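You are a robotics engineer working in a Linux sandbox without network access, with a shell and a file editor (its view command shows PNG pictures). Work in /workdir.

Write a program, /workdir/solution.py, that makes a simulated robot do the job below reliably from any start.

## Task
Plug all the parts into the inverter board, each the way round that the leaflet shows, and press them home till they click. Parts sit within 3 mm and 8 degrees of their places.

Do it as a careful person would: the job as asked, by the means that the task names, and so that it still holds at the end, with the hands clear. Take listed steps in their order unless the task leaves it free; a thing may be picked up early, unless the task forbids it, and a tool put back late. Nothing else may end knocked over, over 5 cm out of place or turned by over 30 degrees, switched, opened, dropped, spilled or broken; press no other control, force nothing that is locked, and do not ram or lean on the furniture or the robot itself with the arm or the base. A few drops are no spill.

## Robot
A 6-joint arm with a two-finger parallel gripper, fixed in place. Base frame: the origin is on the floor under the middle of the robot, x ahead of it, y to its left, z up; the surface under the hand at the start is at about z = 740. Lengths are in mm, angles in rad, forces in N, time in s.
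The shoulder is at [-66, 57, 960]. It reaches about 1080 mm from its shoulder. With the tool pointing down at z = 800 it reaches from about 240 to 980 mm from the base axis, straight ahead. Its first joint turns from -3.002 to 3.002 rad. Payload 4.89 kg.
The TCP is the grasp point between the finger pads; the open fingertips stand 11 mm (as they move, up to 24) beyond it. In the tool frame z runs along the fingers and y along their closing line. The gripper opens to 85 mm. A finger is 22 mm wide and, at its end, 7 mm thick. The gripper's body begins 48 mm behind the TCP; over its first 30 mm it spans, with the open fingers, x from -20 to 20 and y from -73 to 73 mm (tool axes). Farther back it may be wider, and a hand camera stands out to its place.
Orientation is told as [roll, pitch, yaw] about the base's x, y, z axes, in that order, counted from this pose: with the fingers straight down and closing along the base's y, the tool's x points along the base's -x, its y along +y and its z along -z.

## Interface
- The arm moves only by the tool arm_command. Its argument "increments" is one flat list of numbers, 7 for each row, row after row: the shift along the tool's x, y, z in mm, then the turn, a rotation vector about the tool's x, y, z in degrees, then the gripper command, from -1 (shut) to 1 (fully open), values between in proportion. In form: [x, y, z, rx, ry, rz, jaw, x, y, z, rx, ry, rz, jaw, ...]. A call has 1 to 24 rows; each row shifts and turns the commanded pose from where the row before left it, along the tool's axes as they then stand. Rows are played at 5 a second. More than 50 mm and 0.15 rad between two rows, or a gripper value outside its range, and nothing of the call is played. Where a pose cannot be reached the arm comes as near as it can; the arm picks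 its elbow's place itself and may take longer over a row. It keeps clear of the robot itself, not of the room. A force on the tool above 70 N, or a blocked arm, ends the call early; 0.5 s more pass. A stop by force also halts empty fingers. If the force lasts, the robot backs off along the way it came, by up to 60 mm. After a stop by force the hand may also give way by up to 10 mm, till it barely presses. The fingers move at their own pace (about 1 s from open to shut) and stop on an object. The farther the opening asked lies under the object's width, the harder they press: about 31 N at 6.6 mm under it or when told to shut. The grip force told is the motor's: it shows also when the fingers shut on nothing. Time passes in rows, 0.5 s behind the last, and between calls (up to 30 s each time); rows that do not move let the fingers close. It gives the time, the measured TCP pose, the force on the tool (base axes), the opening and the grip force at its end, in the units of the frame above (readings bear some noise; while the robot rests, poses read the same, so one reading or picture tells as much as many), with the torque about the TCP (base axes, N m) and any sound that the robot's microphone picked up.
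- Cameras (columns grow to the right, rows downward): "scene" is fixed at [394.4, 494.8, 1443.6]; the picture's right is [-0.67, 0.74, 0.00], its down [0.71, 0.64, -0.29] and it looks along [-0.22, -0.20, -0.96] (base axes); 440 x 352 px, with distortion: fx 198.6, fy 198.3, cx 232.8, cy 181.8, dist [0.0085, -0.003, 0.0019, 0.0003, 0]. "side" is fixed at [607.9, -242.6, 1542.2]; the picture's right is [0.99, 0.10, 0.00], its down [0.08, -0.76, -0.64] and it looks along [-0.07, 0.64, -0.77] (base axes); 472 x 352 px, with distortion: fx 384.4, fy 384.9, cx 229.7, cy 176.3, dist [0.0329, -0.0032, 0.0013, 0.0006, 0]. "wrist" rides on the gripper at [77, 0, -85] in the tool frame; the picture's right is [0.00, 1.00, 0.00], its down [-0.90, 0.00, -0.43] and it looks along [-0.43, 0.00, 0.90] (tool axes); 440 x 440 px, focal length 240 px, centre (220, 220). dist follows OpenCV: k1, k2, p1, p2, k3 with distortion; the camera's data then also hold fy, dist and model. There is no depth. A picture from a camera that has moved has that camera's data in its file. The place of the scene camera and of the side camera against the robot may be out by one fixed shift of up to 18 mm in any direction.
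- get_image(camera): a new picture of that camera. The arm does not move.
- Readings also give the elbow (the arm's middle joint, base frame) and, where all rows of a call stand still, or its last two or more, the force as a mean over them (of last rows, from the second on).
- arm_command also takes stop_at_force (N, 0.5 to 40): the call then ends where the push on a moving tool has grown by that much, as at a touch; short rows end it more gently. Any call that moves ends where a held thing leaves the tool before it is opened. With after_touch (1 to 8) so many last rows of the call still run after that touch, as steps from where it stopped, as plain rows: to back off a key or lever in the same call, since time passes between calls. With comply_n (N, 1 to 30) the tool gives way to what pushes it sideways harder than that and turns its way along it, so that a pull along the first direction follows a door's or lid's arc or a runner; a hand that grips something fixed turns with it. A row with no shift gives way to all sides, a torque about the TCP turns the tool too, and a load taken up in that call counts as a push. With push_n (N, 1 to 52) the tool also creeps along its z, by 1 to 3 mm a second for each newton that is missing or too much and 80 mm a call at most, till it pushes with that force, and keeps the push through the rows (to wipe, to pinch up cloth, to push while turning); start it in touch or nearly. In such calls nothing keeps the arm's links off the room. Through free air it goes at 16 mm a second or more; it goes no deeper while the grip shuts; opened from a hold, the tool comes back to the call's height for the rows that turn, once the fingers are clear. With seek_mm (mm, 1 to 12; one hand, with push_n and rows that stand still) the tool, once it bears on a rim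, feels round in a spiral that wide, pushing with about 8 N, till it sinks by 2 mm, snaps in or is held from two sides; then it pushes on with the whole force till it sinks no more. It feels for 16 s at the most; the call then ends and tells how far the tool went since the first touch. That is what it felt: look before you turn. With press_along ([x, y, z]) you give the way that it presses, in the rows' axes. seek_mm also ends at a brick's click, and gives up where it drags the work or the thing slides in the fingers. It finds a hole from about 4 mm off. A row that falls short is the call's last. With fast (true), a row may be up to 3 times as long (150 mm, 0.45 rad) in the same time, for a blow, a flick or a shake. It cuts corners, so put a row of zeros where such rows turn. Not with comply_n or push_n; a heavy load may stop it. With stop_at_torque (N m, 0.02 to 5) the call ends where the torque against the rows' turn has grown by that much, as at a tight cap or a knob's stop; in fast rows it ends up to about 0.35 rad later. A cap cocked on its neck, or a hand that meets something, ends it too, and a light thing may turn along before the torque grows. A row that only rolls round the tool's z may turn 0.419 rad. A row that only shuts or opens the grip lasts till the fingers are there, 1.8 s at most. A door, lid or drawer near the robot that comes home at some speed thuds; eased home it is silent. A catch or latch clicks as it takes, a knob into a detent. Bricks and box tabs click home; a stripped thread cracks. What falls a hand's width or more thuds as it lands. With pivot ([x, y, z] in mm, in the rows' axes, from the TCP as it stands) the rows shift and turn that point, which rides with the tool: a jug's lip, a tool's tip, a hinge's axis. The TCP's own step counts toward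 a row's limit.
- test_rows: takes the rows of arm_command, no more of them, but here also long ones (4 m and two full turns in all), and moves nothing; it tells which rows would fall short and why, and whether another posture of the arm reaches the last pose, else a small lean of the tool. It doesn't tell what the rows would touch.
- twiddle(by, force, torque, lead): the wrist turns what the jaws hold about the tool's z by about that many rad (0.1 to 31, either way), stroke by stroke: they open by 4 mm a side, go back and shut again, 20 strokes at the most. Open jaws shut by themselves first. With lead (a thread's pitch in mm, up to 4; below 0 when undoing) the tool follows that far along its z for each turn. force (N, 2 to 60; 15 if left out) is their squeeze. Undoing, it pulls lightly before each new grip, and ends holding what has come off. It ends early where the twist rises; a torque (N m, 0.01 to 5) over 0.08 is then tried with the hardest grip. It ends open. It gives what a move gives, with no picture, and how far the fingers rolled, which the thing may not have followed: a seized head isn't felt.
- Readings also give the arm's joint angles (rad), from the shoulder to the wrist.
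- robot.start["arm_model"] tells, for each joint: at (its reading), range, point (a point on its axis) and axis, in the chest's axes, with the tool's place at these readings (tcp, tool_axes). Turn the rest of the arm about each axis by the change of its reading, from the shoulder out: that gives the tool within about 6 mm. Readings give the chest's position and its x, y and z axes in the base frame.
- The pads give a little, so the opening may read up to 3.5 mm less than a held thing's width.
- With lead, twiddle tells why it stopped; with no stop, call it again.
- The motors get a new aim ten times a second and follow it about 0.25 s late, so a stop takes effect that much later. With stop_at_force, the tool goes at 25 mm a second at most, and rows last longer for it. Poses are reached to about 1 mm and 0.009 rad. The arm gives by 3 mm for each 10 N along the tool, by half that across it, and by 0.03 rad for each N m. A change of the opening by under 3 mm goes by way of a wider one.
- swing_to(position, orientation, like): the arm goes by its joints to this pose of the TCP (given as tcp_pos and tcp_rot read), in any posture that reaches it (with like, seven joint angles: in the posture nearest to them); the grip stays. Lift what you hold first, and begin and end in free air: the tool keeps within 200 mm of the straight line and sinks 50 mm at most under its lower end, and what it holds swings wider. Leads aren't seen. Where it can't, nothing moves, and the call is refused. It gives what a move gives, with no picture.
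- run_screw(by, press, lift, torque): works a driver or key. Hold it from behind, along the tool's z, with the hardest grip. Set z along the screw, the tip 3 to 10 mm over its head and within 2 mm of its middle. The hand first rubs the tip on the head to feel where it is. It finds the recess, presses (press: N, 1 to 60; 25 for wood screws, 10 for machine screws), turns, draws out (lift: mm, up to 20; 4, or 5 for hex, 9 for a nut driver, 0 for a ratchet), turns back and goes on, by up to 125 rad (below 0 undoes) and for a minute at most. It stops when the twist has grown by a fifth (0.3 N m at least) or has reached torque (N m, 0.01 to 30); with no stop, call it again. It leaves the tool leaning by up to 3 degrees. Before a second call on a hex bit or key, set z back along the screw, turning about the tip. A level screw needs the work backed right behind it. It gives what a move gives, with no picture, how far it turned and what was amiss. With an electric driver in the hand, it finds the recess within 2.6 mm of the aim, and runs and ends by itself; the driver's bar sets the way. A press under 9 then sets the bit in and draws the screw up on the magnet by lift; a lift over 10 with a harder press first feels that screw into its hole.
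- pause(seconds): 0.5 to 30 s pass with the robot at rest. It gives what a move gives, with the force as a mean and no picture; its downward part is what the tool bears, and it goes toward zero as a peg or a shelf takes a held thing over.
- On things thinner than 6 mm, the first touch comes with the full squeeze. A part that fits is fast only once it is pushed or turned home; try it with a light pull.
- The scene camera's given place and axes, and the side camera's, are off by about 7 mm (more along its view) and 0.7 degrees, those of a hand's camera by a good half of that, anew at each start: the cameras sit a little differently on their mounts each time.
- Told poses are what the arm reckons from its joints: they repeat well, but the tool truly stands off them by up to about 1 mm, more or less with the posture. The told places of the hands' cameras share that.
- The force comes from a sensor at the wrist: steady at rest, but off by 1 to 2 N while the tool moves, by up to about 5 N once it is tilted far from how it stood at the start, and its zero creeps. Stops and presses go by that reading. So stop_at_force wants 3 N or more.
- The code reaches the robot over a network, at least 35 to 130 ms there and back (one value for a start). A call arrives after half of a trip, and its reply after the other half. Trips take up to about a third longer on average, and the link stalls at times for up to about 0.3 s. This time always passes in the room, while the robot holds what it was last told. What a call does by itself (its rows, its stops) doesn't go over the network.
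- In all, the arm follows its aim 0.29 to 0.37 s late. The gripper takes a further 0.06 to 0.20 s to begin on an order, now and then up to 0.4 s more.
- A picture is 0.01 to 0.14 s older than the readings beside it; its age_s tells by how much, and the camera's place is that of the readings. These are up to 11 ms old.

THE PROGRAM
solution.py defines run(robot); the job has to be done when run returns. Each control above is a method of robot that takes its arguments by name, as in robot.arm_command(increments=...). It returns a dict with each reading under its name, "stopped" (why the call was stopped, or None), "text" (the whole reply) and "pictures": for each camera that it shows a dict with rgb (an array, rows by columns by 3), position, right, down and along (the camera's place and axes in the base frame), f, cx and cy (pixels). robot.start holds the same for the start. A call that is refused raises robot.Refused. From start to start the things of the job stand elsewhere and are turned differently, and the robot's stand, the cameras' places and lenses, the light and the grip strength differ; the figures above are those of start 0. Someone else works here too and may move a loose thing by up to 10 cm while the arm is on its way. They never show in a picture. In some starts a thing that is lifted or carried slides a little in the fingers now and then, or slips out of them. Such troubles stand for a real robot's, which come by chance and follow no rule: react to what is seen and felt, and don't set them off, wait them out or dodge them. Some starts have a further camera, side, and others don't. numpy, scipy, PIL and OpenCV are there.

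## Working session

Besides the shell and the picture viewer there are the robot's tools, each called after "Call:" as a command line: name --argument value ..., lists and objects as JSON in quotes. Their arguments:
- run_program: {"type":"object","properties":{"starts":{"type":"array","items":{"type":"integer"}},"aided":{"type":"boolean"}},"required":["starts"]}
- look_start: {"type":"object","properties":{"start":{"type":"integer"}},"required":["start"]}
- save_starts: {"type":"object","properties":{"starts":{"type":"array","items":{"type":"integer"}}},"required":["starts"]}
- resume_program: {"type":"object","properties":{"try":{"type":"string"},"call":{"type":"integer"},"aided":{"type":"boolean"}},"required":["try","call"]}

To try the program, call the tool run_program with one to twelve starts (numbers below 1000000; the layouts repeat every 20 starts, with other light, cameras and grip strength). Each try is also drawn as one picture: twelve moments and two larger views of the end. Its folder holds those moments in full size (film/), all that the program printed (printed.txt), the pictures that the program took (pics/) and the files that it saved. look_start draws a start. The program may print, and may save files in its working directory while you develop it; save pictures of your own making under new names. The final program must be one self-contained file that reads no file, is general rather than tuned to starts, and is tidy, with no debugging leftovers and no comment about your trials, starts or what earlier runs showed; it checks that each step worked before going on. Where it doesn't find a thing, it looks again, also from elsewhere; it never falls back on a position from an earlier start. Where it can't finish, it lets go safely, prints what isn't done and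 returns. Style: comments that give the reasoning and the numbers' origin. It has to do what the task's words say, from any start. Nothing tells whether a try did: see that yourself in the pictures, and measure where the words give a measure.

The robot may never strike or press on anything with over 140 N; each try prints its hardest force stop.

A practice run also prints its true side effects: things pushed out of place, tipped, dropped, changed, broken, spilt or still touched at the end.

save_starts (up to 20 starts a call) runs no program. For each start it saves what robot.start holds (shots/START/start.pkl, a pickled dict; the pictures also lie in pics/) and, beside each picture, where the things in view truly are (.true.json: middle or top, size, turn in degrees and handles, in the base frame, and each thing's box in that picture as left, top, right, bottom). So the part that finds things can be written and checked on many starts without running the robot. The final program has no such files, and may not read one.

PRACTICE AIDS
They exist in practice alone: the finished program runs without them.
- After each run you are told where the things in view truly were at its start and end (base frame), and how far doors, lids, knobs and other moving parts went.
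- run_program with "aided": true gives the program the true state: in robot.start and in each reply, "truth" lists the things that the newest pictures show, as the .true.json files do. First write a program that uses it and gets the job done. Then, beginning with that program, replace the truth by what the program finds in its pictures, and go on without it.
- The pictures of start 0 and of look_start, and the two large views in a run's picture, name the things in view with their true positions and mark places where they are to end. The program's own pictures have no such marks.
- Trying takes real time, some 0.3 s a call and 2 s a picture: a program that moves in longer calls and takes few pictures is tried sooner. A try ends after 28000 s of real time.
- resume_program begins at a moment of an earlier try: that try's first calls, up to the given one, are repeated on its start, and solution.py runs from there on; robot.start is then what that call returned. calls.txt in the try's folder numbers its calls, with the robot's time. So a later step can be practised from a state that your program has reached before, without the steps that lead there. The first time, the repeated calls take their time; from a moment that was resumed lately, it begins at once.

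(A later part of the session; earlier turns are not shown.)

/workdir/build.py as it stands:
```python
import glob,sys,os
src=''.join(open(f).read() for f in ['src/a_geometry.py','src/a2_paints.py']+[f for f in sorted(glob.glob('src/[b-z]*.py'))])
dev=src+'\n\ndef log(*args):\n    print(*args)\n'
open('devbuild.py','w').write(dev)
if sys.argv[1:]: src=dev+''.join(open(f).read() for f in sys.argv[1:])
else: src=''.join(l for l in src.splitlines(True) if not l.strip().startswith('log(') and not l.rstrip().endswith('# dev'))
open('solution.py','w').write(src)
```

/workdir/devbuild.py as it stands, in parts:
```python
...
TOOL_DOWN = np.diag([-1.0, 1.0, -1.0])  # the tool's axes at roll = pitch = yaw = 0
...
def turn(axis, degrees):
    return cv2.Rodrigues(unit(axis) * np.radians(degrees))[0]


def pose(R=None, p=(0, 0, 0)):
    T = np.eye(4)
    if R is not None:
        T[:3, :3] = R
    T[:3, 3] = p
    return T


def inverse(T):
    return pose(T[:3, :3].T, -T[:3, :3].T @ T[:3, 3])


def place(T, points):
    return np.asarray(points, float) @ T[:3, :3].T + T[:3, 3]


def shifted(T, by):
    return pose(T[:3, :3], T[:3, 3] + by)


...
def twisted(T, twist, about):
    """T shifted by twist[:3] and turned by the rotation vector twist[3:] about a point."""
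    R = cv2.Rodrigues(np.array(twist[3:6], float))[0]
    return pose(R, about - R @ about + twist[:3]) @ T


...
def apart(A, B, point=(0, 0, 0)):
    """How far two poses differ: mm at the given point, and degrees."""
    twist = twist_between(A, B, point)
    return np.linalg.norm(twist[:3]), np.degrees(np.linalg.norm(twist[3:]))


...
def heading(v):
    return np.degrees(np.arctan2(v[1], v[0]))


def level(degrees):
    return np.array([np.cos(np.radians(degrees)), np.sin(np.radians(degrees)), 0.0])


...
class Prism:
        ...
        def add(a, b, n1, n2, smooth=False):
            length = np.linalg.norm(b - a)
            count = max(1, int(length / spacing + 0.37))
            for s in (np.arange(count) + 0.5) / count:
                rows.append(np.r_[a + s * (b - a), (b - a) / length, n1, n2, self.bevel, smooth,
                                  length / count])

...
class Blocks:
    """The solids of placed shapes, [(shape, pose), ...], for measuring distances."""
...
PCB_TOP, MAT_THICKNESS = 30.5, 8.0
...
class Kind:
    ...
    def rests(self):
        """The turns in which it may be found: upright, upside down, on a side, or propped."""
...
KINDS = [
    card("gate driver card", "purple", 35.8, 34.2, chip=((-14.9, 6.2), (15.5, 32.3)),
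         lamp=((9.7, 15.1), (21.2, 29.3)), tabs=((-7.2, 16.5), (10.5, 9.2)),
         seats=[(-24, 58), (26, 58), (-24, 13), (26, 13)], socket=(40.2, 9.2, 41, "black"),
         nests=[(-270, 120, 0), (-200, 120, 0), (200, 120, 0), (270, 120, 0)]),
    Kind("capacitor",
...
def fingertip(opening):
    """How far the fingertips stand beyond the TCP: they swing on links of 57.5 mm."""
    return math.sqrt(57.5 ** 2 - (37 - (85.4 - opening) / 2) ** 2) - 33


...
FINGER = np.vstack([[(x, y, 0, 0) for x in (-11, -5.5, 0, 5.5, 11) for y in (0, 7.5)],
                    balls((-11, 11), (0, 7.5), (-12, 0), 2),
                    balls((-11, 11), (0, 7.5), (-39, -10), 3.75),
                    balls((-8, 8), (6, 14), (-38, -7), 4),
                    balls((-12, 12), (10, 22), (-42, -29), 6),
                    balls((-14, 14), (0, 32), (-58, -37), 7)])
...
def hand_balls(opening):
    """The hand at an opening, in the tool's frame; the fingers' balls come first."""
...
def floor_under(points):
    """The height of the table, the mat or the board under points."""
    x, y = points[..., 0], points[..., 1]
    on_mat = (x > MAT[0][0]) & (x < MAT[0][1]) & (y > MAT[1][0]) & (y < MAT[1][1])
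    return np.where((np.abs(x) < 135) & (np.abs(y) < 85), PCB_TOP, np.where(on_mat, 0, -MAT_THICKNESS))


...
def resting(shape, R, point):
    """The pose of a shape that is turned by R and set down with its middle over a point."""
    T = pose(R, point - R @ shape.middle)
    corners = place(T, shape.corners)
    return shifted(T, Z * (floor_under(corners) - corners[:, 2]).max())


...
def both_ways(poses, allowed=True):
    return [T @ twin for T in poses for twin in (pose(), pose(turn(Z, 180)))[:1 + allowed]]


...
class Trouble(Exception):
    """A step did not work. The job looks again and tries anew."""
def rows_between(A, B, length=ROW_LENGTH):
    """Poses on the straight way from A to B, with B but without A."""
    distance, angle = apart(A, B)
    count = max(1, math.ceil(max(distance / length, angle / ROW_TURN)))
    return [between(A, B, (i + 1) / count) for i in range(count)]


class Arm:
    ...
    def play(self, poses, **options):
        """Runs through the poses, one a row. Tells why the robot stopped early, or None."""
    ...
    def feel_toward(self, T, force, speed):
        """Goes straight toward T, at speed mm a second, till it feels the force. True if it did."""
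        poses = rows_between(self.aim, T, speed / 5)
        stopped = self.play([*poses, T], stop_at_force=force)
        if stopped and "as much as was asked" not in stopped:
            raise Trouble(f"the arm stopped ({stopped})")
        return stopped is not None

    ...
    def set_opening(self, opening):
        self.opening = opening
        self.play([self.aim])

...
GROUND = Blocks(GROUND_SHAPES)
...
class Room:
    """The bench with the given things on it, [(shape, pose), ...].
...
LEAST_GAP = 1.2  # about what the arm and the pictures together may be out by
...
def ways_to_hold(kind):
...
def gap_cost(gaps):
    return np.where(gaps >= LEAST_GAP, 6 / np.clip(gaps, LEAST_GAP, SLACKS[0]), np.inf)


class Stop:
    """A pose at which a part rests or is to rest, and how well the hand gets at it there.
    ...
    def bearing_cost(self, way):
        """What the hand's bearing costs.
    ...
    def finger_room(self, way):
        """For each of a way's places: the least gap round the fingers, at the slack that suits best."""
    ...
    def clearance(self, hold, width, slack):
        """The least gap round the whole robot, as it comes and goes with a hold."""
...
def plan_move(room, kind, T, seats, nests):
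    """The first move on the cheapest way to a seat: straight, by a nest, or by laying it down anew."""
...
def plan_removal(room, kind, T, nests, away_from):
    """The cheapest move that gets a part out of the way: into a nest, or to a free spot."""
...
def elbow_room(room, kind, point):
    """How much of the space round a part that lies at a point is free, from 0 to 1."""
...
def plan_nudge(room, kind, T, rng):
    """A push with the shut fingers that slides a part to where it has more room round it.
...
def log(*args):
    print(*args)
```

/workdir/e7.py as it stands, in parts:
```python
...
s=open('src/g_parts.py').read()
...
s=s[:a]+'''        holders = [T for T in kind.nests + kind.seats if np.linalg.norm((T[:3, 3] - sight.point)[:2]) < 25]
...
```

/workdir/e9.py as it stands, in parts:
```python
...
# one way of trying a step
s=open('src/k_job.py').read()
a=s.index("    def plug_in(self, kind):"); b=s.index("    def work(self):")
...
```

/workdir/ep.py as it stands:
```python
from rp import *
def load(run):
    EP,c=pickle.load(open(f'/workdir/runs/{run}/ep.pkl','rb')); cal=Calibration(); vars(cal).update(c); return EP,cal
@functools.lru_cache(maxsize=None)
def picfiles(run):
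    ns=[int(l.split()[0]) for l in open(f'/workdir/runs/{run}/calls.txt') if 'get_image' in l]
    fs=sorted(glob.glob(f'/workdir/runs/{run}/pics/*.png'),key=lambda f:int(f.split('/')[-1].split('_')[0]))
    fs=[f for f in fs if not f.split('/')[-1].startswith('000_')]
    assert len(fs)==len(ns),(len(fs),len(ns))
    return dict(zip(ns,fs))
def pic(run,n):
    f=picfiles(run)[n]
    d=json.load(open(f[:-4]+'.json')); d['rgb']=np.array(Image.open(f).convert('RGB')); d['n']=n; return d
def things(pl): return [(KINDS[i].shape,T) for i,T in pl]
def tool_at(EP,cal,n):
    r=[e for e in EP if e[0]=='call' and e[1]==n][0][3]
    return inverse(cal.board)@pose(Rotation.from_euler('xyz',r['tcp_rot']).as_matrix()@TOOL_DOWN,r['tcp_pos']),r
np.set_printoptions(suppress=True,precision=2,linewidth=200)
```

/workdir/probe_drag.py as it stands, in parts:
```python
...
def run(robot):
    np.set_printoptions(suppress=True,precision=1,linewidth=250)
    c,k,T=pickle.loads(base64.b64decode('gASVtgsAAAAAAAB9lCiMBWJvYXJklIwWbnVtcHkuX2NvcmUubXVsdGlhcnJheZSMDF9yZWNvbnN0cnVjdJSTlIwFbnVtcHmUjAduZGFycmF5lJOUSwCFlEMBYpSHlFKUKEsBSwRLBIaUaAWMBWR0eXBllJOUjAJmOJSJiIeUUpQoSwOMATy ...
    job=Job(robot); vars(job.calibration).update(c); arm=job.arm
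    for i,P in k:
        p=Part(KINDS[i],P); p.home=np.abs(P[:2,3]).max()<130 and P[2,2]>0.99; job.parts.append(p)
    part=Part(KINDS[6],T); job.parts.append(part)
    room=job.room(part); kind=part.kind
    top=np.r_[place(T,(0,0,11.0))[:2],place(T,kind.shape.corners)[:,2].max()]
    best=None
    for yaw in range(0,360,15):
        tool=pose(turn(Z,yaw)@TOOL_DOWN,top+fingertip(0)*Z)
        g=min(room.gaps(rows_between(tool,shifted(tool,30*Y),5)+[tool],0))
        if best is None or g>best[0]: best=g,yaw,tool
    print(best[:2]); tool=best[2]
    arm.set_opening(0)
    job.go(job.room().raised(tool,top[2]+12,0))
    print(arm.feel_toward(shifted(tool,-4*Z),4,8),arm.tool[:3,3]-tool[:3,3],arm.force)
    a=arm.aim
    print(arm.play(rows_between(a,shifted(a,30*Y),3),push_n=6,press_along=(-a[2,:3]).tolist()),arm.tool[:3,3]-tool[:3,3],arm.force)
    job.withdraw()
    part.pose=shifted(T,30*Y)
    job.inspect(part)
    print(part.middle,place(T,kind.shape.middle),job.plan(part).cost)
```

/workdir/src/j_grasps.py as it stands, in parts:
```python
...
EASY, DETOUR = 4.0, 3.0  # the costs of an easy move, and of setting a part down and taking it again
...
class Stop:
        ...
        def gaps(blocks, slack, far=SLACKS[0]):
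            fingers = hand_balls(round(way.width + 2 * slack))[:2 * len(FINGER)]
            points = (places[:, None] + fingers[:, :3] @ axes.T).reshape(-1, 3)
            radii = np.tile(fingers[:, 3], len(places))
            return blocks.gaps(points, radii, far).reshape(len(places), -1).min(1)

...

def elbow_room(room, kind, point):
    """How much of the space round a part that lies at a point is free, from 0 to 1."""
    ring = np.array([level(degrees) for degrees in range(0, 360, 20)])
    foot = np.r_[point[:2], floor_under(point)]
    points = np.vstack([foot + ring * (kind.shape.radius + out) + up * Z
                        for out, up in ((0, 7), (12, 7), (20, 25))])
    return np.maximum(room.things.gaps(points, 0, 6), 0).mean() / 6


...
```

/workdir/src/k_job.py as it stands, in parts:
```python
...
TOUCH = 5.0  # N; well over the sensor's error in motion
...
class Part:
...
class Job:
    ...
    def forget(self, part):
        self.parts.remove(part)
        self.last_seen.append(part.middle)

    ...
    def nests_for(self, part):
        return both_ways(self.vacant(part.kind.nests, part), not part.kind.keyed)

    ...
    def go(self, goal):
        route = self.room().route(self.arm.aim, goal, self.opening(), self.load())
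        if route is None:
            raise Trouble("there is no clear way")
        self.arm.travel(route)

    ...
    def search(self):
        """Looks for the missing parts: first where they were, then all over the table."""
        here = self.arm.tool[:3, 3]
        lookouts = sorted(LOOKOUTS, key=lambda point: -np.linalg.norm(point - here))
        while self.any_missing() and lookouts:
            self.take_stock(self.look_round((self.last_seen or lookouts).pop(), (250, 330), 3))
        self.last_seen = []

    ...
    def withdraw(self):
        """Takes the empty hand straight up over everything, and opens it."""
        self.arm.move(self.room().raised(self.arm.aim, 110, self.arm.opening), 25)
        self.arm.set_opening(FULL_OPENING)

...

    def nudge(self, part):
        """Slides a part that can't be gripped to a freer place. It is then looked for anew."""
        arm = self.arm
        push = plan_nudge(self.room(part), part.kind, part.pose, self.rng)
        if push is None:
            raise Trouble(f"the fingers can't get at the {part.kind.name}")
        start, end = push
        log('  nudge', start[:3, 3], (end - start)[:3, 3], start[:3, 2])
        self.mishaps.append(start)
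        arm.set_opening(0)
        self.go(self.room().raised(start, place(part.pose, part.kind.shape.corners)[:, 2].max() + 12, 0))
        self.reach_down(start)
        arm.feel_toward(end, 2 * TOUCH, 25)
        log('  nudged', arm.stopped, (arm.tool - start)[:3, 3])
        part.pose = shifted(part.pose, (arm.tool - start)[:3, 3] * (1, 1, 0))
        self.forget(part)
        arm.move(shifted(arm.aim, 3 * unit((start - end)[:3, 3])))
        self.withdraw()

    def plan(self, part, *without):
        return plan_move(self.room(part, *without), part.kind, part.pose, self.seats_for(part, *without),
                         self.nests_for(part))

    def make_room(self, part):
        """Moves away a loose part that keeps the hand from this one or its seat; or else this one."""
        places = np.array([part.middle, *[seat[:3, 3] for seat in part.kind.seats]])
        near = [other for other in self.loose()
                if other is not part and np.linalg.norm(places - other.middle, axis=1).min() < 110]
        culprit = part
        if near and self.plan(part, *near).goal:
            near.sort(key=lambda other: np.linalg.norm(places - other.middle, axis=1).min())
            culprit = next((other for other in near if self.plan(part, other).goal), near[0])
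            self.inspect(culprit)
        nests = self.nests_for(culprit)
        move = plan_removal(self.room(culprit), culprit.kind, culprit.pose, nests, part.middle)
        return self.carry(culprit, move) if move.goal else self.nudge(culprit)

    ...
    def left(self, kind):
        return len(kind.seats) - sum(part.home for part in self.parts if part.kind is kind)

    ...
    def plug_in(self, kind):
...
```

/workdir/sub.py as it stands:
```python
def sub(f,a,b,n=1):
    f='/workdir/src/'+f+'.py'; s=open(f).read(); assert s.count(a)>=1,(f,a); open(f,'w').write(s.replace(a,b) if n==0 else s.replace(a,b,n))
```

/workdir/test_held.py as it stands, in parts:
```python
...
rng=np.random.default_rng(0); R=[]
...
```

```bash
cd /workdir; export OMP_NUM_THREADS=1; cat > t_stuck.py <<'E'
from ep import *
import time
cal,L=pickle.load(open('stuck.pkl','rb'))
c,k,T=L[0]; kind=KINDS[6]
room=Room(cal,things(k))
print([(KINDS[i].name[:4],P[:3,3].round()) for i,P in k])
for dy in (0,10,20,30,40,60,80,100):
    P=shifted(T,dy*Y); s=Stop(room,kind,P,'start'); t=time.time()
    rows=[]
    for w in ways_to_hold(kind):
        b=s.bearing_cost(w)
        if b<np.inf:
            g,sl=s.finger_room(w); i=np.argmin(w.costs+gap_cost(g))
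            if g[i]>=LEAST_GAP: rows.append((b+w.costs[i]+gap_cost(g[i]),g[i],s.clearance(pose(w.axes,w.places[i]),w.width,sl[i]),w.width,(P[:3,:3]@w.axes)[:,2]))
    rows.sort(key=lambda r:r[0])
    print(dy,'%.2f'%elbow_room(room,kind,place(P,kind.shape.middle)),len(rows),[('%.1f %.1f %.1f'%r[:3]) for r in rows[:6]],'%.1fs'%(time.time()-t))
    print('   ',plan_move(room,kind,P,both_ways(kind.seats[:1],True),kind.nests).cost,plan_removal(room,kind,P,kind.nests,P[:3,3]).cost)
E
python3 t_stuck.py
```

```text
[('gate', array([-24.,  13.,  41.])), ('gate', array([-24.,  58.,  41.])), ('gate', array([26., 58., 41.])), ('gate', array([26., 13., 41.])), ('curr', array([95.,  8., 39.])), ('cont', array([  4., -28.,  41.])), ('fuse', array([  0., -68.,  44.])), ('gree', array([434., 130.,  30.])), ('oran', array([-170., -135.,    2.])), ('capa', array([-94.,  11.,  38.])), ('capa', array([-94., -36.,  38.])), ('capa', array([-94.,  58.,  38.])), ('rela', array([100., -36.,  41.])), ('ring', array([95., 55., 39.]))]
0 0.71 0 [] 0.8s
    40 inf
10 0.71 4 ['7.1 1.7 -5.0', '7.1 1.7 -5.0', '7.6 1.9 -4.5', '7.7 1.9 -4.5'] 0.4s
    40 inf
20 0.71 2 ['8.9 1.2 -6.6', '9.0 1.2 -6.6'] 0.4s
    40 inf
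30 0.67 0 [] 0.3s
    40 inf
40 0.69 2 ['7.3 1.5 -3.2', '7.3 1.5 -3.2'] 0.4s
    40 inf
60 0.65 4 ['5.4 2.2 -4.5', '5.4 2.2 -4.5', '6.0 2.2 -4.1', '6.1 2.2 -4.1'] 0.5s
    40 inf
80 0.64 0 [] 0.3s
    40 inf
100 0.73 6 ['4.5 3.3 3.3', '4.5 3.3 3.3', '5.1 3.1 3.1', '5.2 3.1 3.1', '6.6 2.3 -0.1', '6.7 2.3 -0.1'] 0.5s
    19.063793160692377 7.54048823830573
```

```bash
cd /workdir; grep -c "  nudge " runs/*/log.txt | grep -v ":0"; cat stress.py; cat src/a_geometry.py | sed -n 1,200p; grep -n "def floor_under" -A8 src/*.py
```

```text
runs/014_start15/log.txt:1
runs/015_start12/log.txt:2
runs/015_start14/log.txt:3
runs/015_start17/log.txt:17
runs/015_start4/log.txt:2
runs/015_start9/log.txt:1
runs/022_start23/log.txt:49


# ---- dev stress: drops parts on purpose ----
SR=np.random.default_rng(); DROPPED=set(); P_DROP,P_NOPUSH=0.45,0.12
_put=Job.put_in
def _p(self,goal):
    key=(self.held.kind.name,tuple(goal.pose[:2,3]))
    if goal.use=='seat' and key not in DROPPED and SR.random()<P_DROP:
        DROPPED.add(key); arm=self.arm
        T=shifted(goal.pose,(self.held.kind.pin_length+HOVER)*Z)@inverse(self.grip)
        route=self.room().route(arm.aim,T,self.opening(),self.load())
        if route:
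            over=[i for i,R in enumerate(route) if np.abs((R@self.grip)[:2,3]/(150,100)).max()<1]
            i=SR.choice(over) if over and SR.random()<0.75 else SR.integers(len(route))
            arm.travel(route[:i+1]); w=arm.width
            log('DROP',(arm.tool@self.grip)[:3,3]); arm.set_opening(min(w+8,85)); arm.play([arm.aim]*3); arm.set_opening(0) if arm.width<w+20 else None
            raise Trouble('dropped on purpose')
    return _put(self,goal)
Job.put_in=_p
_pc=Job.push_till_click
def _c(self):
    if SR.random()<P_NOPUSH or getattr(self,'nopush',None) is self.held: self.nopush=self.held; log('NOPUSH'); return
    _pc(self)
Job.push_till_click=_c
_ah=Job.all_home
def _a(self):
    r=_ah(self)
    if not getattr(self,'once',0):
        self.once=1
        for p in self.parts:
            if SR.random()<0.4 and p.home and not p.pressed: p.home=False; p.troubles=0; log('REPRESS',p.kind.name); r=False
    return r
Job.all_home=_a
"""Plugs the loose parts into the inverter board.

The program knows the kit as shapes, and finds all places in pictures:

1. It finds the board from afar, then calibrates the wrist camera on the board's edges.
2. It surveys the table and fits each kind's shape wherever its colour shows.
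3. Kind by kind, in the leaflet's order, it takes close views of a part to tell which way round
   it lies, and chooses a hold that suits both that place and the socket. A part that can't go
   there in one move is first stood in a nest, laid down anew or nudged free.
4. Over the socket it looks how the part sits in the hand, lines it up, feels for the holes and
   pushes till it hears the click.
5. Last it looks over the whole board.

A step that fails raises Trouble: the hand is emptied safely, and the program looks again.
"""

import functools
import itertools
import math

import cv2
import numpy as np
from scipy.spatial import ConvexHull, KDTree
from scipy.spatial.transform import Rotation

# ======================================================================================
# Poses: 4 x 4 matrices, lengths in mm
# ======================================================================================

X, Y, Z = np.eye(3)
TOOL_DOWN = np.diag([-1.0, 1.0, -1.0])  # the tool's axes at roll = pitch = yaw = 0


def unit(v):
    v = np.asarray(v, float)
    return v / np.maximum(np.linalg.norm(v, axis=-1, keepdims=True), 1e-12)


def turn(axis, degrees):
    return cv2.Rodrigues(unit(axis) * np.radians(degrees))[0]


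def pose(R=None, p=(0, 0, 0)):
    T = np.eye(4)
    if R is not None:
        T[:3, :3] = R
    T[:3, 3] = p
    return T


def inverse(T):
    return pose(T[:3, :3].T, -T[:3, :3].T @ T[:3, 3])


def place(T, points):
    return np.asarray(points, float) @ T[:3, :3].T + T[:3, 3]


def shifted(T, by):
    return pose(T[:3, :3], T[:3, 3] + by)


def rotvec(R):
    return Rotation.from_matrix(R).as_rotvec()


def twisted(T, twist, about):
    """T shifted by twist[:3] and turned by the rotation vector twist[3:] about a point."""
    R = cv2.Rodrigues(np.array(twist[3:6], float))[0]
    return pose(R, about - R @ about + twist[:3]) @ T


def twist_between(A, B, point=(0, 0, 0)):
    """Shift of a point that rides on A, and the rotation vector, which take A to B."""
    return np.r_[place(B, point) - place(A, point), rotvec(B[:3, :3] @ A[:3, :3].T)]


def apart(A, B, point=(0, 0, 0)):
    """How far two poses differ: mm at the given point, and degrees."""
    twist = twist_between(A, B, point)
    return np.linalg.norm(twist[:3]), np.degrees(np.linalg.norm(twist[3:]))


def between(A, B, share, point=(0, 0, 0)):
    return twisted(A, share * twist_between(A, B, point), place(A, point))


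def heading(v):
    return np.degrees(np.arctan2(v[1], v[0]))


def level(degrees):
    return np.array([np.cos(np.radians(degrees)), np.sin(np.radians(degrees)), 0.0])

src/g_parts.py:13:def floor_under(points):
src/g_parts.py-14-    """The height of the table, the mat or the board under points."""
src/g_parts.py-15-    x, y = points[..., 0], points[..., 1]
src/g_parts.py-16-    on_mat = (x > MAT[0][0]) & (x < MAT[0][1]) & (y > MAT[1][0]) & (y < MAT[1][1])
src/g_parts.py-17-    return np.where((np.abs(x) < 135) & (np.abs(y) < 85), PCB_TOP, np.where(on_mat, 0, -MAT_THICKNESS))
src/g_parts.py-18-
src/g_parts.py-19-
src/g_parts.py-20-def on_table(points):
src/g_parts.py-21-    """Whether points are over the table, clear of its rim, and no higher than a part can lie."""
```

```bash
cd /workdir; cp -r src src_v3; cat >> src/j_grasps.py <<'E'


def pressing_tools(room, kind, T, rng):
    """Poses in which the shut fingertips bear on a part's top; upright ones over its middle first."""
    own, fingers = Blocks([(kind.shape, T)]), hand_balls(0)[:2 * len(FINGER)]
    body = place(T, kind.shape.blocks[0, :3])
    tools = []
    for oddness in np.linspace(0, 1, 150) ** 2:
        axes = turn(level(rng.uniform(0, 360)), 30 * oddness) @ turn(Z, 15 * rng.integers(24)) @ TOOL_DOWN
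        tip = body + 9 * oddness * rng.random() * level(rng.uniform(0, 360)) + 40 * Z
        tool = pose(axes, tip - fingertip(0) * axes[:, 2])
        for _ in range(6):
            tool[2, 3] -= own.gaps(place(tool, fingers[:, :3]), fingers[:, 3], 20).min()
        if min(room.gaps([shifted(tool, height * Z) for height in (0, 15, 30, 60)], 0)) > LEAST_GAP:
            tools.append(tool)
    return sorted(tools, key=room.mishaps_at)


def plan_drag(room, kind, T, nests, rng):
    """Tool poses along which the fingertips slide a part that can't be gripped to where it can be.

    The way is sought outward in steps of 5 mm. Where none is found, it is the longest there is.
    """
    skin, middle = place(T, kind.shape.skin(3.5)[0][:, :3]) + 2 * Z, place(T, kind.shape.middle)

    def gap(shift):
        return min(blocks.gaps(skin + shift, 0, 2).min() for blocks in (room.things, GROUND))

    steps = [5 * np.rint(level(degrees)) for degrees in (0, 90, 180, 270, 45, 135, 225, 315)]
    # It may brush along things: it then gives way under the fingertips.
    least, way = min(gap(0 * Z), 0) - 1, []
    queue, reached, tried = [([0 * Z], pressing_tools(room, kind, T, rng))], {(0, 0, 0)}, [0 * Z]
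    for shifts, tools in queue:
        here = shifts[-1]
        tools = list(itertools.dropwhile(
            lambda tool: min(room.gaps([shifted(tool, shift) for shift in shifts], 0)) < LEAST_GAP, tools))
        if not tools:
            continue
        if np.linalg.norm(tried - here, axis=1).min() > 12:
            tried.append(here)
            way = [shifted(tools[0], shift) for shift in shifts]
            if plan_removal(room, kind, shifted(T, here), nests, middle).goal or len(tried) > 40:
                break
        for step in steps:
            if tuple(here + step) not in reached:
                reached.add(tuple(here + step))
                if floor_under(middle + here + 3 * step) == floor_under(middle) and gap(here + step) > least:
                    queue.append((shifts + [here + step], tools))
    return way
E
python3 build.py
cat > t_drag.py <<'E'
from ep import *
import time,sys
cal,L=pickle.load(open('stuck.pkl','rb')); kind=KINDS[6]; rng=np.random.default_rng(0)
for c,k,T in L[:50:7]:
    room=Room(cal,things(k)); t=time.time()
    way=plan_drag(room,kind,T,kind.nests,rng)
    d=(way[-1]-way[0])[:3,3] if way else None
    print(c,place(T,kind.shape.middle),len(way),d,way and way[0][:3,2], way and plan_removal(room,kind,shifted(T,d),kind.nests,T[:3,3]).cost,'%.0fs'%(time.time()-t))
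E
export OMP_NUM_THREADS=1; python3 t_drag.py
```

```text
461 [-62.8  -39.56  35.04] 12 [ 0. 55.  0.] [-0.04  0.07 -1.  ] inf 16s
604 [-63.62 -46.28  35.21] 5 [ 0. 20.  0.] [-0.03 -0.01 -1.  ] 10.564319682795322 16s
856 [-64.36 -46.57  35.08] 11 [ 0. 50.  0.] [-0.05  0.2  -0.98] 9.408552673256896 20s
979 [-62.14 -47.37  34.88] 5 [ 0. 20.  0.] [ 0.  0. -1.] 8.473393647459304 7s
1118 [-61.77 -47.57  34.94] 5 [ 0. 20.  0.] [-0. -0. -1.] 8.364392910109329 5s
1264 [-64.95 -45.99  34.89] 9 [ 5. 40.  0.] [-0.12  0.03 -0.99] inf 5s
1404 [-64.24 -46.61  35.13] 5 [ 0. 20.  0.] [-0.03 -0.01 -1.  ] 9.65856695100691 11s
1542 [-60.24 -47.66  35.21] 11 [ 0. 50.  0.] [-0.  0. -1.] 9.971302640265414 29s
```

```bash
cd /workdir; grep -n "def resting" -A10 src/*.py; cat > t_mc.py <<'E'
from ep import *
import time,sys
seed=int(sys.argv[1]); N=int(sys.argv[2]); rng=np.random.default_rng(seed)
cals=[load(r)[1] for r in ('022_start21','022_start23','022_start26','022_start28','022_start31','022_start35')]
for ki in map(int,sys.argv[3:]):
    kind=KINDS[ki]; n=0; res=[]
    while n<N:
        cal=cals[rng.integers(len(cals))]
        known=[(k.shape,s) for k in KINDS[:ki] for s in k.seats]+[(kind.shape,s) for s in kind.seats[:rng.integers(len(kind.seats))]]
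        room=Room(cal,known)
        for _ in range(3000):
            R=turn(Z,rng.uniform(0,360))@kind.rests[rng.integers(1,len(kind.rests))]
            T=resting(kind.shape,R,np.array([rng.uniform(-125,125),rng.uniform(-75,75),PCB_TOP]))
            if room.things.gaps(place(T,kind.shape.skin(3.5)[0][:,:3])+Z,0,2).min()>0.3: break
        else: continue
        n+=1; t=time.time(); hist=''; T0=T
        for it in range(5):
            if plan_removal(room,kind,T,kind.nests,T[:3,3]).goal: hist+='G'; break
            way=plan_drag(room,kind,T,kind.nests,rng)
            if not way: hist+='x'+('n' if plan_nudge(room,kind,T,rng) else '-'); break
            d=(way[-1]-way[0])[:3,3]; hist+='d%.0f '%np.linalg.norm(d); T=shifted(T,d)
        res.append(hist)
        if hist!='G': print('  ',kind.name,place(T0,kind.shape.middle).round(),T0[2,:3].round(1),'%.0f'%heading(T0[:3,0]),hist,'%.0fs'%(time.time()-t),flush=True)
    print(kind.name,'direct',res.count('G'),'solved',sum(r.endswith('G') for r in res),'of',N,flush=True)
E
export OMP_NUM_THREADS=1; (timeout 560 python3 t_mc.py 1 30 6 5 > mc1.txt &  timeout 560 python3 t_mc.py 2 30 8 7 2 > mc2.txt; wait); cat mc1.txt mc2.txt
```

```text
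src/g_parts.py:26:def resting(shape, R, point):
src/g_parts.py-27-    """The pose of a shape that is turned by R and set down with its middle over a point."""
src/g_parts.py-28-    T = pose(R, point - R @ shape.middle)
src/g_parts.py-29-    corners = place(T, shape.corners)
src/g_parts.py-30-    return shifted(T, Z * (floor_under(corners) - corners[:, 2]).max())
src/g_parts.py-31-
src/g_parts.py-32-
src/g_parts.py-33-def other_ways(kind, T):
src/g_parts.py-34-    """Poses in which a part fills much the same space as at T, but another way round."""
src/g_parts.py-35-    quarter = [turn(Z, degrees) for degrees in range(0, 360, 30 if kind.round else 90)]
src/g_parts.py-36-    ups = [np.eye(3), turn(X, 180)] + ([] if kind.round else [turn(a, d) for a in (X, Y) for d in (90, -90)])
   fuse [63.  6. 47.] [ 0.  0. -1.] -162 d21 G 3s
   fuse [44. 33. 47.] [ 0.  0. -1.] -35 d14 G 3s
   fuse [113.  28.  47.] [ 0.  0. -1.] 134 d14 G 2s
   fuse [-66.  71.  35.] [0. 1. 0.] 107 xn 9s
   fuse [117. -67.  45.] [-1. -0.  0.] 68 d30 G 2s
   fuse [-69. -10.  35.] [ 0. -1.  0.] -74 d14 d14 G 29s
   fuse [  8. -49.  47.] [ 0.  0. -1.] -25 d14 G 2s
   fuse [  9. -11.  47.] [ 0.  0. -1.] -18 d30 G 4s
   fuse [-31.  -7.  45.] [-1. -0.  0.] 79 xn 6s
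   fuse [63. 27. 35.] [ 0. -1.  0.] -134 d14 d14 d14 d14 d14  7s
   fuse [ 62. -17.  35.] [0. 1. 0.] 89 d14 G 14s
   fuse [65. 72. 35.] [0. 1. 0.] -52 xn 8s
fuse direct 18 solved 26 of 30
   relay [-56.  30.  43.] [ 0. -1.  0.] -25 d15 G 3s
   relay [-66.  31.  43.] [ 0. -1.  0.] 37 d20 G 13s
   relay [60. 30. 45.] [-1. -0.  0.] 80 d15 G 1s
   relay [-122.  -15.   45.] [ 0.  -0.6  0.8] -37 xn 6s
   relay [-63.  23.  43.] [ 0. -1.  0.] 32 d14 G 6s
   relay [-60. -43.  45.] [ 0.  -0.6  0.8] -16 d16 G 10s
relay direct 24 solved 29 of 30
   orange terminal block [ 46. -16.  41.] [-1. -0.  0.] 66 d14 G 4s
   orange terminal block [ 39. -45.  39.] [ 0. -1.  0.] -93 d21 G 3s
   orange terminal block [-57.   0.  41.] [-1. -0.  0.] -166 d14 G 9s
   orange terminal block [60. -9. 39.] [ 0. -1.  0.] -34 d20 G 6s
   orange terminal block [-42. -13.  41.] [1. 0. 0.] -172 d14 G 3s
   orange terminal block [71. 32. 39.] [ 0. -1.  0.] 63 d14 G 5s
   orange terminal block [-35. -17.  41.] [-1. -0.  0.] 96 d14 G 3s
   orange terminal block [-59.  -1.  45.] [ 0.  0. -1.] -125 d14 G 2s
   orange terminal block [-79. -11.  41.] [-1. -0.  0.] -56 d14 G 14s
   orange terminal block [-66.  32.  39.] [ 0. -1.  0.] 156 d25 G 3s
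   orange terminal block [-20.  30.  45.] [ 0.  0. -1.] 22 d30 G 9s
   orange terminal block [26. 35. 39.] [ 0. -1.  0.] -111 d85 G 9s
orange terminal block direct 18 solved 30 of 30
   green terminal block [-13.  -6.  46.] [1. 0. 0.] -33 xn 7s
   green terminal block [59. 33. 39.] [ 0. -1.  0.] -34 d14 d27 d14 G 6s
   green terminal block [ 31. -51.  39.] [0. 1. 0.] -157 d16 G 12s
   green terminal block [-61. -22.  39.] [ 0. -1.  0.] -180 d30 G 23s
   green terminal block [-47. -36.  45.] [ 0.  0. -1.] -32 d14 G 7s
   green terminal block [-65.  26.  45.] [ 0.  0. -1.] 60 d14 G 3s
   green terminal block [-121.  -14.   39.] [ 0. -1.  0.] -45 xn 6s
   green terminal block [67. 31. 39.] [0. 1. 0.] -22 d25 G 4s
green terminal block direct 22 solved 28 of 30
   current sensor [-79.  30.  48.] [ 0.  0. -1.] 132 d16 G 2s
   current sensor [-59.  -8.  37.] [ 0. -1.  0.] 38 d14 G 23s
current sensor direct 28 solved 30 of 30
```

```bash
cd /workdir; python3 - <<'E'
s=open('src/j_grasps.py').read()
i=s.index('def plan_drag(')
s=s[:i]+'''def plan_drag(room, kind, T, nests, rng):
    """Tool poses along which the fingertips slide a part that can't be gripped to where it can be.

    The way is sought outward, in steps of 5 mm or 15 degrees. Where it leads to no such place, it
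    is the longest there is.
    """
    skin, middle = place(T, kind.shape.skin(3.5)[0][:, :3]) + 2 * Z, place(T, kind.shape.middle)

    def moved(start, steps):
        return twisted(start, (*5 * steps[:2], 0, 0, 0, np.radians(15 * steps[2])), middle)

    def gap(steps):
        points = place(moved(pose(), steps), skin)
        return min(blocks.gaps(points, 0, 2).min() for blocks in (room.things, GROUND))

    def collides(tool, path):
        return any(min(room.gaps([moved(tool, steps)], 0)) < LEAST_GAP for steps in path[::-1])

    # It may brush along things, for it then gives way under the fingertips.
    least, best, way = min(gap(0 * Z), 0) - 1, np.inf, []
    queue, reached, tried = [([0 * Z], pressing_tools(room, kind, T, rng))], {(0, 0, 0)}, [0 * Z]
    for path, tools in queue:
        while tools and collides(tools[0], path):
            tools = tools[1:]
        if tools and np.linalg.norm(tried - path[-1], axis=1).min() > 2.5:
            tried.append(path[-1])
            cost = plan_removal(room, kind, moved(T, path[-1]), nests, middle).cost
            if cost <= best:
                best, way = cost, [moved(tools[0], steps) for steps in path]
            # The longer it has sought, the tighter the grip that it is content with.
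            if best < EASY + len(tried) / 2 or len(tried) > 50:
                break
        for step in (X, Y, -X, -Y, X + Y, Y - X, X - Y, -X - Y, Z, -Z):
            steps = path[-1] + step
            if tools and tuple(steps) not in reached:
                reached.add(tuple(steps))
                # It is to stay well short of an edge that it would fall off.
                if floor_under(middle + 5 * (steps + 2 * step)) == floor_under(middle) and gap(steps) > least:
                    queue.append((path + [steps], tools))
    return way
'''
open('src/j_grasps.py','w').write(s)
s=open('t_mc.py').read()
s=s.replace("hist+='x'+(","hist+='x%d'%len(pressing_tools(room,kind,T,rng))+(")
s=s.replace("d=(way[-1]-way[0])[:3,3]; hist+='d%.0f '%np.linalg.norm(d); T=shifted(T,d)","hist+='d%.0f/%.0f '%apart(way[0],way[-1]); T=way[-1]@inverse(way[0])@T")
s=s.replace("hist+='G'; break","hist+='G'; break").replace("if plan_removal(room,kind,T,kind.nests,T[:3,3]).goal:","if (m:=plan_removal(room,kind,T,kind.nests,T[:3,3])).goal:").replace("hist,'%.0fs'","hist,'%.1f'%m.cost,'%.0fs'")
s=s.replace("kind.nests,rng)","kind.nests,r2)").replace("T,rng)","T,r2)").replace("rng=np.random.default_rng(seed)","rng=np.random.default_rng(seed); r2=np.random.default_rng(0)")
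open('t_mc.py','w').write(s)
E
python3 build.py; export OMP_NUM_THREADS=1; (timeout 570 python3 t_mc.py 1 30 6 5 > mc1.txt &  timeout 570 python3 t_mc.py 2 30 7 8 > mc2.txt; wait); cat mc1.txt mc2.txt
```

```text
   fuse [63.  6. 47.] [ 0.  0. -1.] -162 d0/45 G 8.0 6s
   fuse [-60.  51.  47.] [ 0.  0. -1.] -147 d0/45 G 7.1 7s
   fuse [-59. -12.  35.] [ 0. -1.  0.] -178 d15/0 G 13.2 27s
   fuse [ 65. -21.  35.] [0. 1. 0.] -4 d5/90 G 10.3 30s
   fuse [-34.  39.  45.] [-1. -0.  0.] 65 x0n inf 7s
   fuse [10. 41. 45.] [-1. -0.  0.] -134 d16/30 G 8.7 10s
   fuse [-89.  33.  47.] [ 0.  0. -1.] -176 x0n inf 6s
   fuse [-124.  -20.   35.] [ 0. -1.  0.] -130 d21/45 G 8.9 16s
   fuse [-7. 45. 45.] [-1. -0.  0.] -62 d13/60 G 10.3 11s
   fuse [-47. -21.  35.] [0. 1. 0.] 57 d9/45 G 9.7 28s
   fuse [ 58. -14.  35.] [0. 1. 0.] -40 d15/45 G 8.2 21s
   fuse [-90. -11.  47.] [ 0.  0. -1.] 170 x0n inf 5s
fuse direct 18 solved 27 of 30
   relay [44. 33. 45.] [0.  0.6 0.8] -103 d2/45 G 6.7 9s
   relay [ 75. -15.  45.] [0.  0.6 0.8] -129 d11/30 G 6.5 7s
   relay [-67. -15.  48.] [ 0.  0. -1.] -117 d28/0 G 6.6 6s
   relay [-66.  47.  43.] [ 0. -1.  0.] -20 d29/0 G 7.7 9s
relay direct 26 solved 30 of 30
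   green terminal block [-61.  -5.  39.] [ 0. -1.  0.] -106 d15/0 G 8.7 11s
   green terminal block [-61.  -9.  39.] [0. 1. 0.] 18 d35/0 G 10.1 42s
   green terminal block [-12.  33.  45.] [ 0.  0. -1.] -164 d15/0 G 7.6 9s
   green terminal block [ 93. -13.  46.] [-1. -0.  0.] 101 d27/0 G 6.8 7s
   green terminal block [63. 49. 46.] [1. 0. 0.] -12 d3/45 G 7.3 13s
green terminal block direct 25 solved 30 of 30
   orange terminal block [-67. -43.  39.] [ 0. -1.  0.] 3 d16/45 G 11.8 64s
   orange terminal block [ 46. -51.  41.] [-1. -0.  0.] 93 d28/0 G 6.6 19s
   orange terminal block [ 34. -52.  41.] [-1. -0.  0.] 135 d28/0 G 7.7 18s
   orange terminal block [-35.  -6.  41.] [1. 0. 0.] -48 d28/0 G 8.1 41s
   orange terminal block [-51.  -6.  41.] [1. 0. 0.] -148 d10/30 G 10.2 22s
   orange terminal block [ 36. -52.  39.] [ 0. -1.  0.] 127 d27/75 G 8.6 31s
   orange terminal block [ 75. -13.  41.] [1. 0. 0.] -112 d14/45 G 8.7 11s
   orange terminal block [-70. -50.  39.] [0. 1. 0.] 163 d15/45 G 8.8 16s
   orange terminal block [-35.  -4.  41.] [-1. -0.  0.] 159 d28/0 G 8.5 20s
   orange terminal block [-72. -55.  41.] [-1. -0.  0.] -51 d8/45 G 7.2 22s
   orange terminal block [17. 36. 41.] [1. 0. 0.] 0 d3/45 G 7.6 23s
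   orange terminal block [-3. 39. 45.] [ 0.  0. -1.] -165 d25/0 G 8.0 8s
   orange terminal block [-29.  34.  41.] [1. 0. 0.] 96 d3/45 G 7.9 13s
orange terminal block direct 17 solved 30 of 30
```

```bash
cd /workdir; python3 - <<'E'
from sub import sub
s=open('src/j_grasps.py').read()
i,j,k=s.index('def elbow_room('),s.index('def pressing_tools('),s.index('def plan_drag(')
s=s[:i]+'''def pressing_tools(room, kind, T, rng):
    """Poses in which the shut fingertips bear on a part from above; upright and in its middle first."""
    own, fingers = Blocks([(kind.shape, T)]), hand_balls(0)[:2 * len(FINGER)]
    tools = []
    for oddness in np.linspace(0, 1, 400) ** 2:
        lean, aside = oddness * rng.uniform(0, (40, 18))
        axes = turn(level(rng.uniform(0, 360)), lean) @ turn(Z, 15 * rng.integers(24)) @ TOOL_DOWN
        tip = place(T, kind.shape.blocks[0, :3]) + aside * level(rng.uniform(0, 360)) + 40 * Z
        tool = pose(axes, tip - fingertip(0) * axes[:, 2])
        for _ in range(6):
            gap = own.gaps(place(tool, fingers[:, :3]), fingers[:, 3], 20).min()
            tool[2, 3] -= gap
        if gap < 0.1 and min(room.gaps([shifted(tool, up * Z) for up in (0, 15, 30, 60)], 0)) > LEAST_GAP:
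            tools.append(tool)
    return tools


'''+s[k:]
open('src/j_grasps.py','w').write(s)
s=open('src/k_job.py').read()
i,j=s.index('    def nudge('),s.index('    def plan(self')
s=s[:i]+'''    def drag(self, part):
        """Slides a part that can't be gripped to a freer place. It is then looked for anew."""
        arm = self.arm
        way = plan_drag(self.room(part), part.kind, part.pose, self.nests_for(part), self.rng)
        if not way:
            raise Trouble(f"the fingers can't get at the {part.kind.name}")
        log('  drag', way[0][:3, 3], (way[-1] - way[0])[:3, 3], apart(way[0], way[-1])[1], way[0][:3, 2])
        arm.set_opening(0)
        self.go(shifted(way[0], 15 * Z))
        touched = arm.feel_toward(shifted(way[0], -7 * Z), TOUCH - 1, 8)
        height = arm.tool[2, 3] - way[0][2, 3]
        log('  on top', touched, height)
        if not touched or height > 5:
            raise Trouble(f"the fingertips did not come to bear on the {part.kind.name}")
        # The arm gives, so 2 mm lower it presses with about 7 N. The pads hold better than the floor.
        rows = [shifted(T, (height - 2) * Z) for a, b in itertools.pairwise(way) for T in rows_between(a, b)]
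        arm.play([shifted(arm.aim, -2 * Z)])
        arm.play(rows, stop_at_force=2 * TOUCH)
        log('  dragged', arm.stopped, (arm.tool - way[0])[:3, 3], arm.force)
        part.pose = arm.tool @ inverse(way[0]) @ part.pose
        self.forget(part)
        self.withdraw()

'''+s[j:]
s=s.replace('self.nudge(culprit)','self.drag(culprit)')
open('src/k_job.py','w').write(s)
sub('a_geometry','laid down anew or nudged free','laid down anew or dragged free')
s=open('t_mc.py').read().replace("+('n' if plan_nudge(room,kind,T,r2) else '-')","")
open('t_mc.py','w').write(s)
E
python3 build.py; grep -n "nudge" src/*.py fake.py sim.py; cat > t_old.py <<'E'
from ep import *
import time,re
rng=np.random.default_rng(0)
for run in ['014_start15','015_start12','015_start14','015_start17','015_start4','015_start9']:
    EP,cal=load(run); lines=open(f'runs/{run}/log.txt').read().splitlines()
    ns=[int(re.search(r'#(\d+)',[l for l in lines[:i] if 'truth-inspected' in l][-1]).group(1)) for i,l in enumerate(lines) if l.startswith('  nudge ')]
    for n in ns[:4]:
        fits=[e for e in EP if e[0]=='fit' and e[1]==n]
        e=fits[0]; kind=KINDS[e[2]]; T=e[5]['pose']; room=Room(cal,things(e[3][1])); t=time.time()
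        m=plan_removal(room,kind,T,kind.nests,T[:3,3])
        way=plan_drag(room,kind,T,kind.nests,rng)
        print(run,n,kind.name,place(T,kind.shape.middle).round(),T[2,:3].round(1),'%.1f'%m.cost,'|',way and ('%.0f/%.0f'%apart(way[0],way[-1]),way[0][2,2].round(2),'%.1f'%plan_removal(room,kind,way[-1]@inverse(way[0])@T,kind.nests,T[:3,3]).cost),'%.0fs'%(time.time()-t),flush=True)
E
export OMP_NUM_THREADS=1; (timeout 570 python3 t_mc.py 1 30 6 > mc1.txt &  timeout 570 python3 t_old.py > mc2.txt 2>&1; wait); cat mc1.txt mc2.txt
```

```text
   fuse [63.  6. 47.] [ 0.  0. -1.] -162 d0/45 G 8.0 7s
   fuse [-60.  51.  47.] [ 0.  0. -1.] -147 d0/45 G 7.1 8s
   fuse [-59. -12.  35.] [ 0. -1.  0.] -178 d15/0 G 13.2 35s
   fuse [ 65. -21.  35.] [0. 1. 0.] -4 d6/90 G 10.3 28s
   fuse [-34.  39.  45.] [-1. -0.  0.] 65 d7/45 G 9.1 13s
   fuse [10. 41. 45.] [-1. -0.  0.] -134 d17/30 G 8.3 6s
   fuse [-89.  33.  47.] [ 0.  0. -1.] -176 d45/0 G 8.9 6s
   fuse [-124.  -20.   35.] [ 0. -1.  0.] -130 d20/45 G 8.9 17s
   fuse [-7. 45. 45.] [-1. -0.  0.] -62 d27/15 G 12.5 20s
   fuse [-47. -21.  35.] [0. 1. 0.] 57 d10/45 G 10.0 26s
   fuse [ 58. -14.  35.] [0. 1. 0.] -40 d18/45 G 8.2 22s
   fuse [-90. -11.  47.] [ 0.  0. -1.] 170 x0 inf 2s
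fuse direct 18 solved 29 of 30
014_start15 395 fuse [-26. 113.   4.] [ 0. -1.  0.] inf | ('3/45', np.float64(-1.0), '6.8') 12s
015_start12 61 gate driver card [55. 58. 37.] [-0.  1. -0.] inf | ('3/45', np.float64(-1.0), '8.3') 5s
015_start12 351 gate driver card [-25.  53.  37.] [ 0.  1. -0.] inf | ('12/30', np.float64(-1.0), '8.9') 21s
015_start14 728 fuse [-82. -12.  37.] [-0.  0.  1.] inf | ('20/0', np.float64(-1.0), '5.1') 3s
015_start14 1179 fuse [-45. -72.  49.] [ 0. -0.  1.] inf | ('30/0', np.float64(-0.96), '4.4') 2s
015_start14 1262 fuse [-80. -12.  39.] [0. 0. 1.] inf | ('14/0', np.float64(-1.0), '6.0') 3s
015_start17 632 control card [ 56. -13.  53.] [ 0.6 -0.8  0. ] inf | ('24/75', np.float64(-1.0), '10.4') 39s
015_start17 651 control card [53. -8. 52.] [ 0.6 -0.8 -0. ] inf | ('33/60', np.float64(-1.0), '10.7') 32s
015_start17 672 control card [53. -8. 52.] [ 0.6 -0.8 -0. ] inf | ('33/60', np.float64(-1.0), '10.8') 34s
015_start17 693 control card [53. -7. 52.] [ 0.6 -0.8 -0. ] inf | ('33/60', np.float64(-1.0), '10.8') 36s
015_start4 195 gate driver card [-60.  34.  36.] [0.  1.  0.1] inf | ('25/0', np.float64(-1.0), '10.5') 33s
015_start4 214 gate driver card [-60.  43.  36.] [0. 1. 0.] inf | ('20/0', np.float64(-0.98), '11.0') 40s
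015_start9 183 gate driver card [-26. -44.  40.] [-0.   1.  -0.1] inf | ('17/45', np.float64(-1.0), '9.7') 7s
```

```bash
cd /workdir; python3 - <<'E'
s=open('probe_drag.py').read()
i=s.index("    part=Part(KINDS[6],T)")
s=s[:i]+'''    part=Part(KINDS[6],T); job.parts.append(part)
    for kind in KINDS[6:7]: job.plug_in(kind)
    print([job.left(k) for k in KINDS])
'''
open('probe_drag.py','w').write(s)
E
python3 build.py probe_drag.py; grep -n "def drag" -A26 src/k_job.py | head -5
```

```text
489:    def drag(self, part):
490-        """Slides a part that can't be gripped to a freer place. It is then looked for anew."""
491-        arm = self.arm
492-        way = plan_drag(self.room(part), part.kind, part.pose, self.nests_for(part), self.rng)
493-        if not way:
```

Call:
resume_program --try "022_start23" --call 460 --aided true

```text
start 23: the program ran to its end; ended at 1032 s after 72 calls; force stops 0; side effects: none; picture: runs/024_start23/film.png
truly, at the start (base frame, mm): gate driver card middle [685.0, -50.0, 771.0], turned -90.0 degrees; gate driver card middle [685.0, 20.0, 771.0], turned -90.0 degrees; gate driver card middle [685.0, -450.0, 771.0], turned -90.0 degrees; gate driver card middle [685.0, -520.0, 771.0], turned -90.0 degrees; round capacitor middle [492.0, -25.0, 771.0], turned -171.0 degrees; round capacitor middle [706.0, -128.0, 771.0], turned -47.0 degrees; round capacitor middle [780.0, 8.0, 771.0], turned 144.0 degrees; ring choke middle [491.0, -602.0, 757.0], turned 31.0 degrees; current sensor middle [722.0, -268.0, 755.0], turned 13.0 degrees; control card middle [550.0, -460.0, 774.0], turned -90.0 degrees; black relay middle [747.0, -416.0, 765.0], turned 155.0 degrees; yellow fuse middle [728.0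, -177.0, 752.0], turned 131.0 degrees; yellow fuse middle [627.0, 159.0, 747.0], turned -62.0 degrees; orange terminal block middle [429.0, -82.0, 750.0], turned -115.0 degrees; green terminal block middle [704.0, -681.0, 755.0], turned 124.0 degrees; inverter main board middle [570.0, -250.0, 770.0], turned -90.0 degrees
truly, at the end (base frame, mm): gate driver card middle [624.0, -276.0, 802.0], turned -90.0 degrees; gate driver card middle [579.0, -277.0, 802.0], turned -90.0 degrees; gate driver card middle [579.0, -226.0, 802.0], turned -90.0 degrees; gate driver card middle [624.0, -227.0, 802.0], turned -90.0 degrees; round capacitor middle [628.0, -157.0, 804.0], turned -90.0 degrees; round capacitor middle [534.0, -156.0, 804.0], turned -90.0 degrees; round capacitor middle [581.0, -152.0, 805.0], turned -90.0 degrees; ring choke middle [625.0, -345.0, 805.0], turned -90.0 degrees; current sensor middle [578.0, -345.0, 798.0], turned -90.0 degrees; control card middle [538.0, -254.0, 805.0], turned -90.0 degrees; black relay middle [534.0, -351.0, 798.0], turned -90.0 degrees; yellow fuse middle [502.0, -250.0, 797.0], turned 90.0 degrees; yellow fuse middle [502.0, -205.0, 798.0], turned 90.0 degrees; orange terminal block middle [429.0, -82.0, 750.0], turned -115.0 degrees; inverter main board middle [570.0, -250.0, 770.0], turned -90.0 degrees; inverter kit board middle [630.0, -250.0, 750.0], turned -90.0 degrees
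fuse 877
  fit 1 [-63.6 -40.2  33.7] [ 0. -1.  0.] dbt,lead,str [ 1.3 83.6  0. ]
  fit 2 [-63.1 -39.9  34.5] [ 0.  -1.   0.1] dbt,lead,str [  0.3 344.5   1.7]
  fit 3 [-63.  -39.7  34.8] [-0. -1.  0.] dbt,lead,str [  0.2 512.6   1.9]
  drag [-57.  -50.4  65.4] [ 0. 50.  0.] 0.0 [-0.1  0.4 -0.9]
  on top True -0.3128319843644505
  dragged False [-0.2 50.2 -0.7] [-1.8 -0.8  4.4]
fuse 921
  found fuse [-63.8   8.8  34.9] [0. 1. 0.] [2.6 0.9 0.7 0.9]
  fit 1 [-63.5   8.7  34.8] [0.  1.  0.1] dbt,lead,str [ 1.4 30.4  2.2]
  fit 2 [-63.6   8.6  34.9] [-0.  1.  0.] dbt,lead,str [  0.2 232.4   2.3]
  fit 3 [-63.5   8.6  34.9] [-0. -1.  0.] dbt,lead,str [  0.2 259.2   2.3]
  plan floor [-115.2  165.     4.3] 19.5 28.8 [2.5 6. ] lean [3. 0.]
  last look [-0.1  0.5  0.2  0.  -0.5 -0.1] [0.9 0.8 0.4]
  at part False [0.1 0.1 0.2]
  width 28.9 28.8 [-0.4 -0.   1.1]
    held [-0.4  0.1  1.3  0.   0.6 -0.1] [2693.3    0.8    0.6]
  laid [ 0.3  0.1 -0.5]
fuse 980
  fit 1 [-109.5  165.4    3.3] [ 0.  -1.   0.1] dbt,lead,str [  1.3 122.7   2.5]
  fit 2 [-109.3  165.6    4.1] [-0.  -1.   0.1] dbt,lead,str [  0.3 304.6   2.5]
  fit 3 [-109.2  165.6    4. ] [-0.   1.   0.1] dbt,lead,str [  0.2 432.8   2.5]
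  plan seat [-45. -68.  44.] 10.0 28.8 [6. 4.] lean [57. 30.]
  last look [-0.1 -0.2 -0.2 -0.  -0.5  0.3] [0.9 0.9 0.6]
  at part False [-0.7 -0.4  0.4]
  width 28.9 28.8 [-1.6  3.4 -0.1]
    held [ 1.1  0.1  0.7  0.2  0.3 -0. ] [2507.5    0.8    0.6]
    held [-0.  -0.  -0.1 -0.1 -0.5  0.1] [2508.     0.8    0.5]
  lined up shift [0.2 0.3 0.3] off [ 0.2  0.1 -0.3  0.8 -0.1 -0.2] aim-tool [-0.2 -0.2  0.2]
  before touch [-0.1  0.  13.9  0.2  0.1 -0.2]
  touch True False [ 0.   0.1  6.1  0.   0.1 -0.2] [-0.7 -0.2 -2.6]
  pushed False 1.7760421488500313 [-3.1 -1.3 11.4]
  pushed True 5.476017034110335 [-2.8 -1.5 11.8]
[np.int64(0), np.int64(0), np.int64(0), np.int64(0), np.int64(0), np.int64(0), np.int64(0), np.int64(1), np.int64(1)]
```

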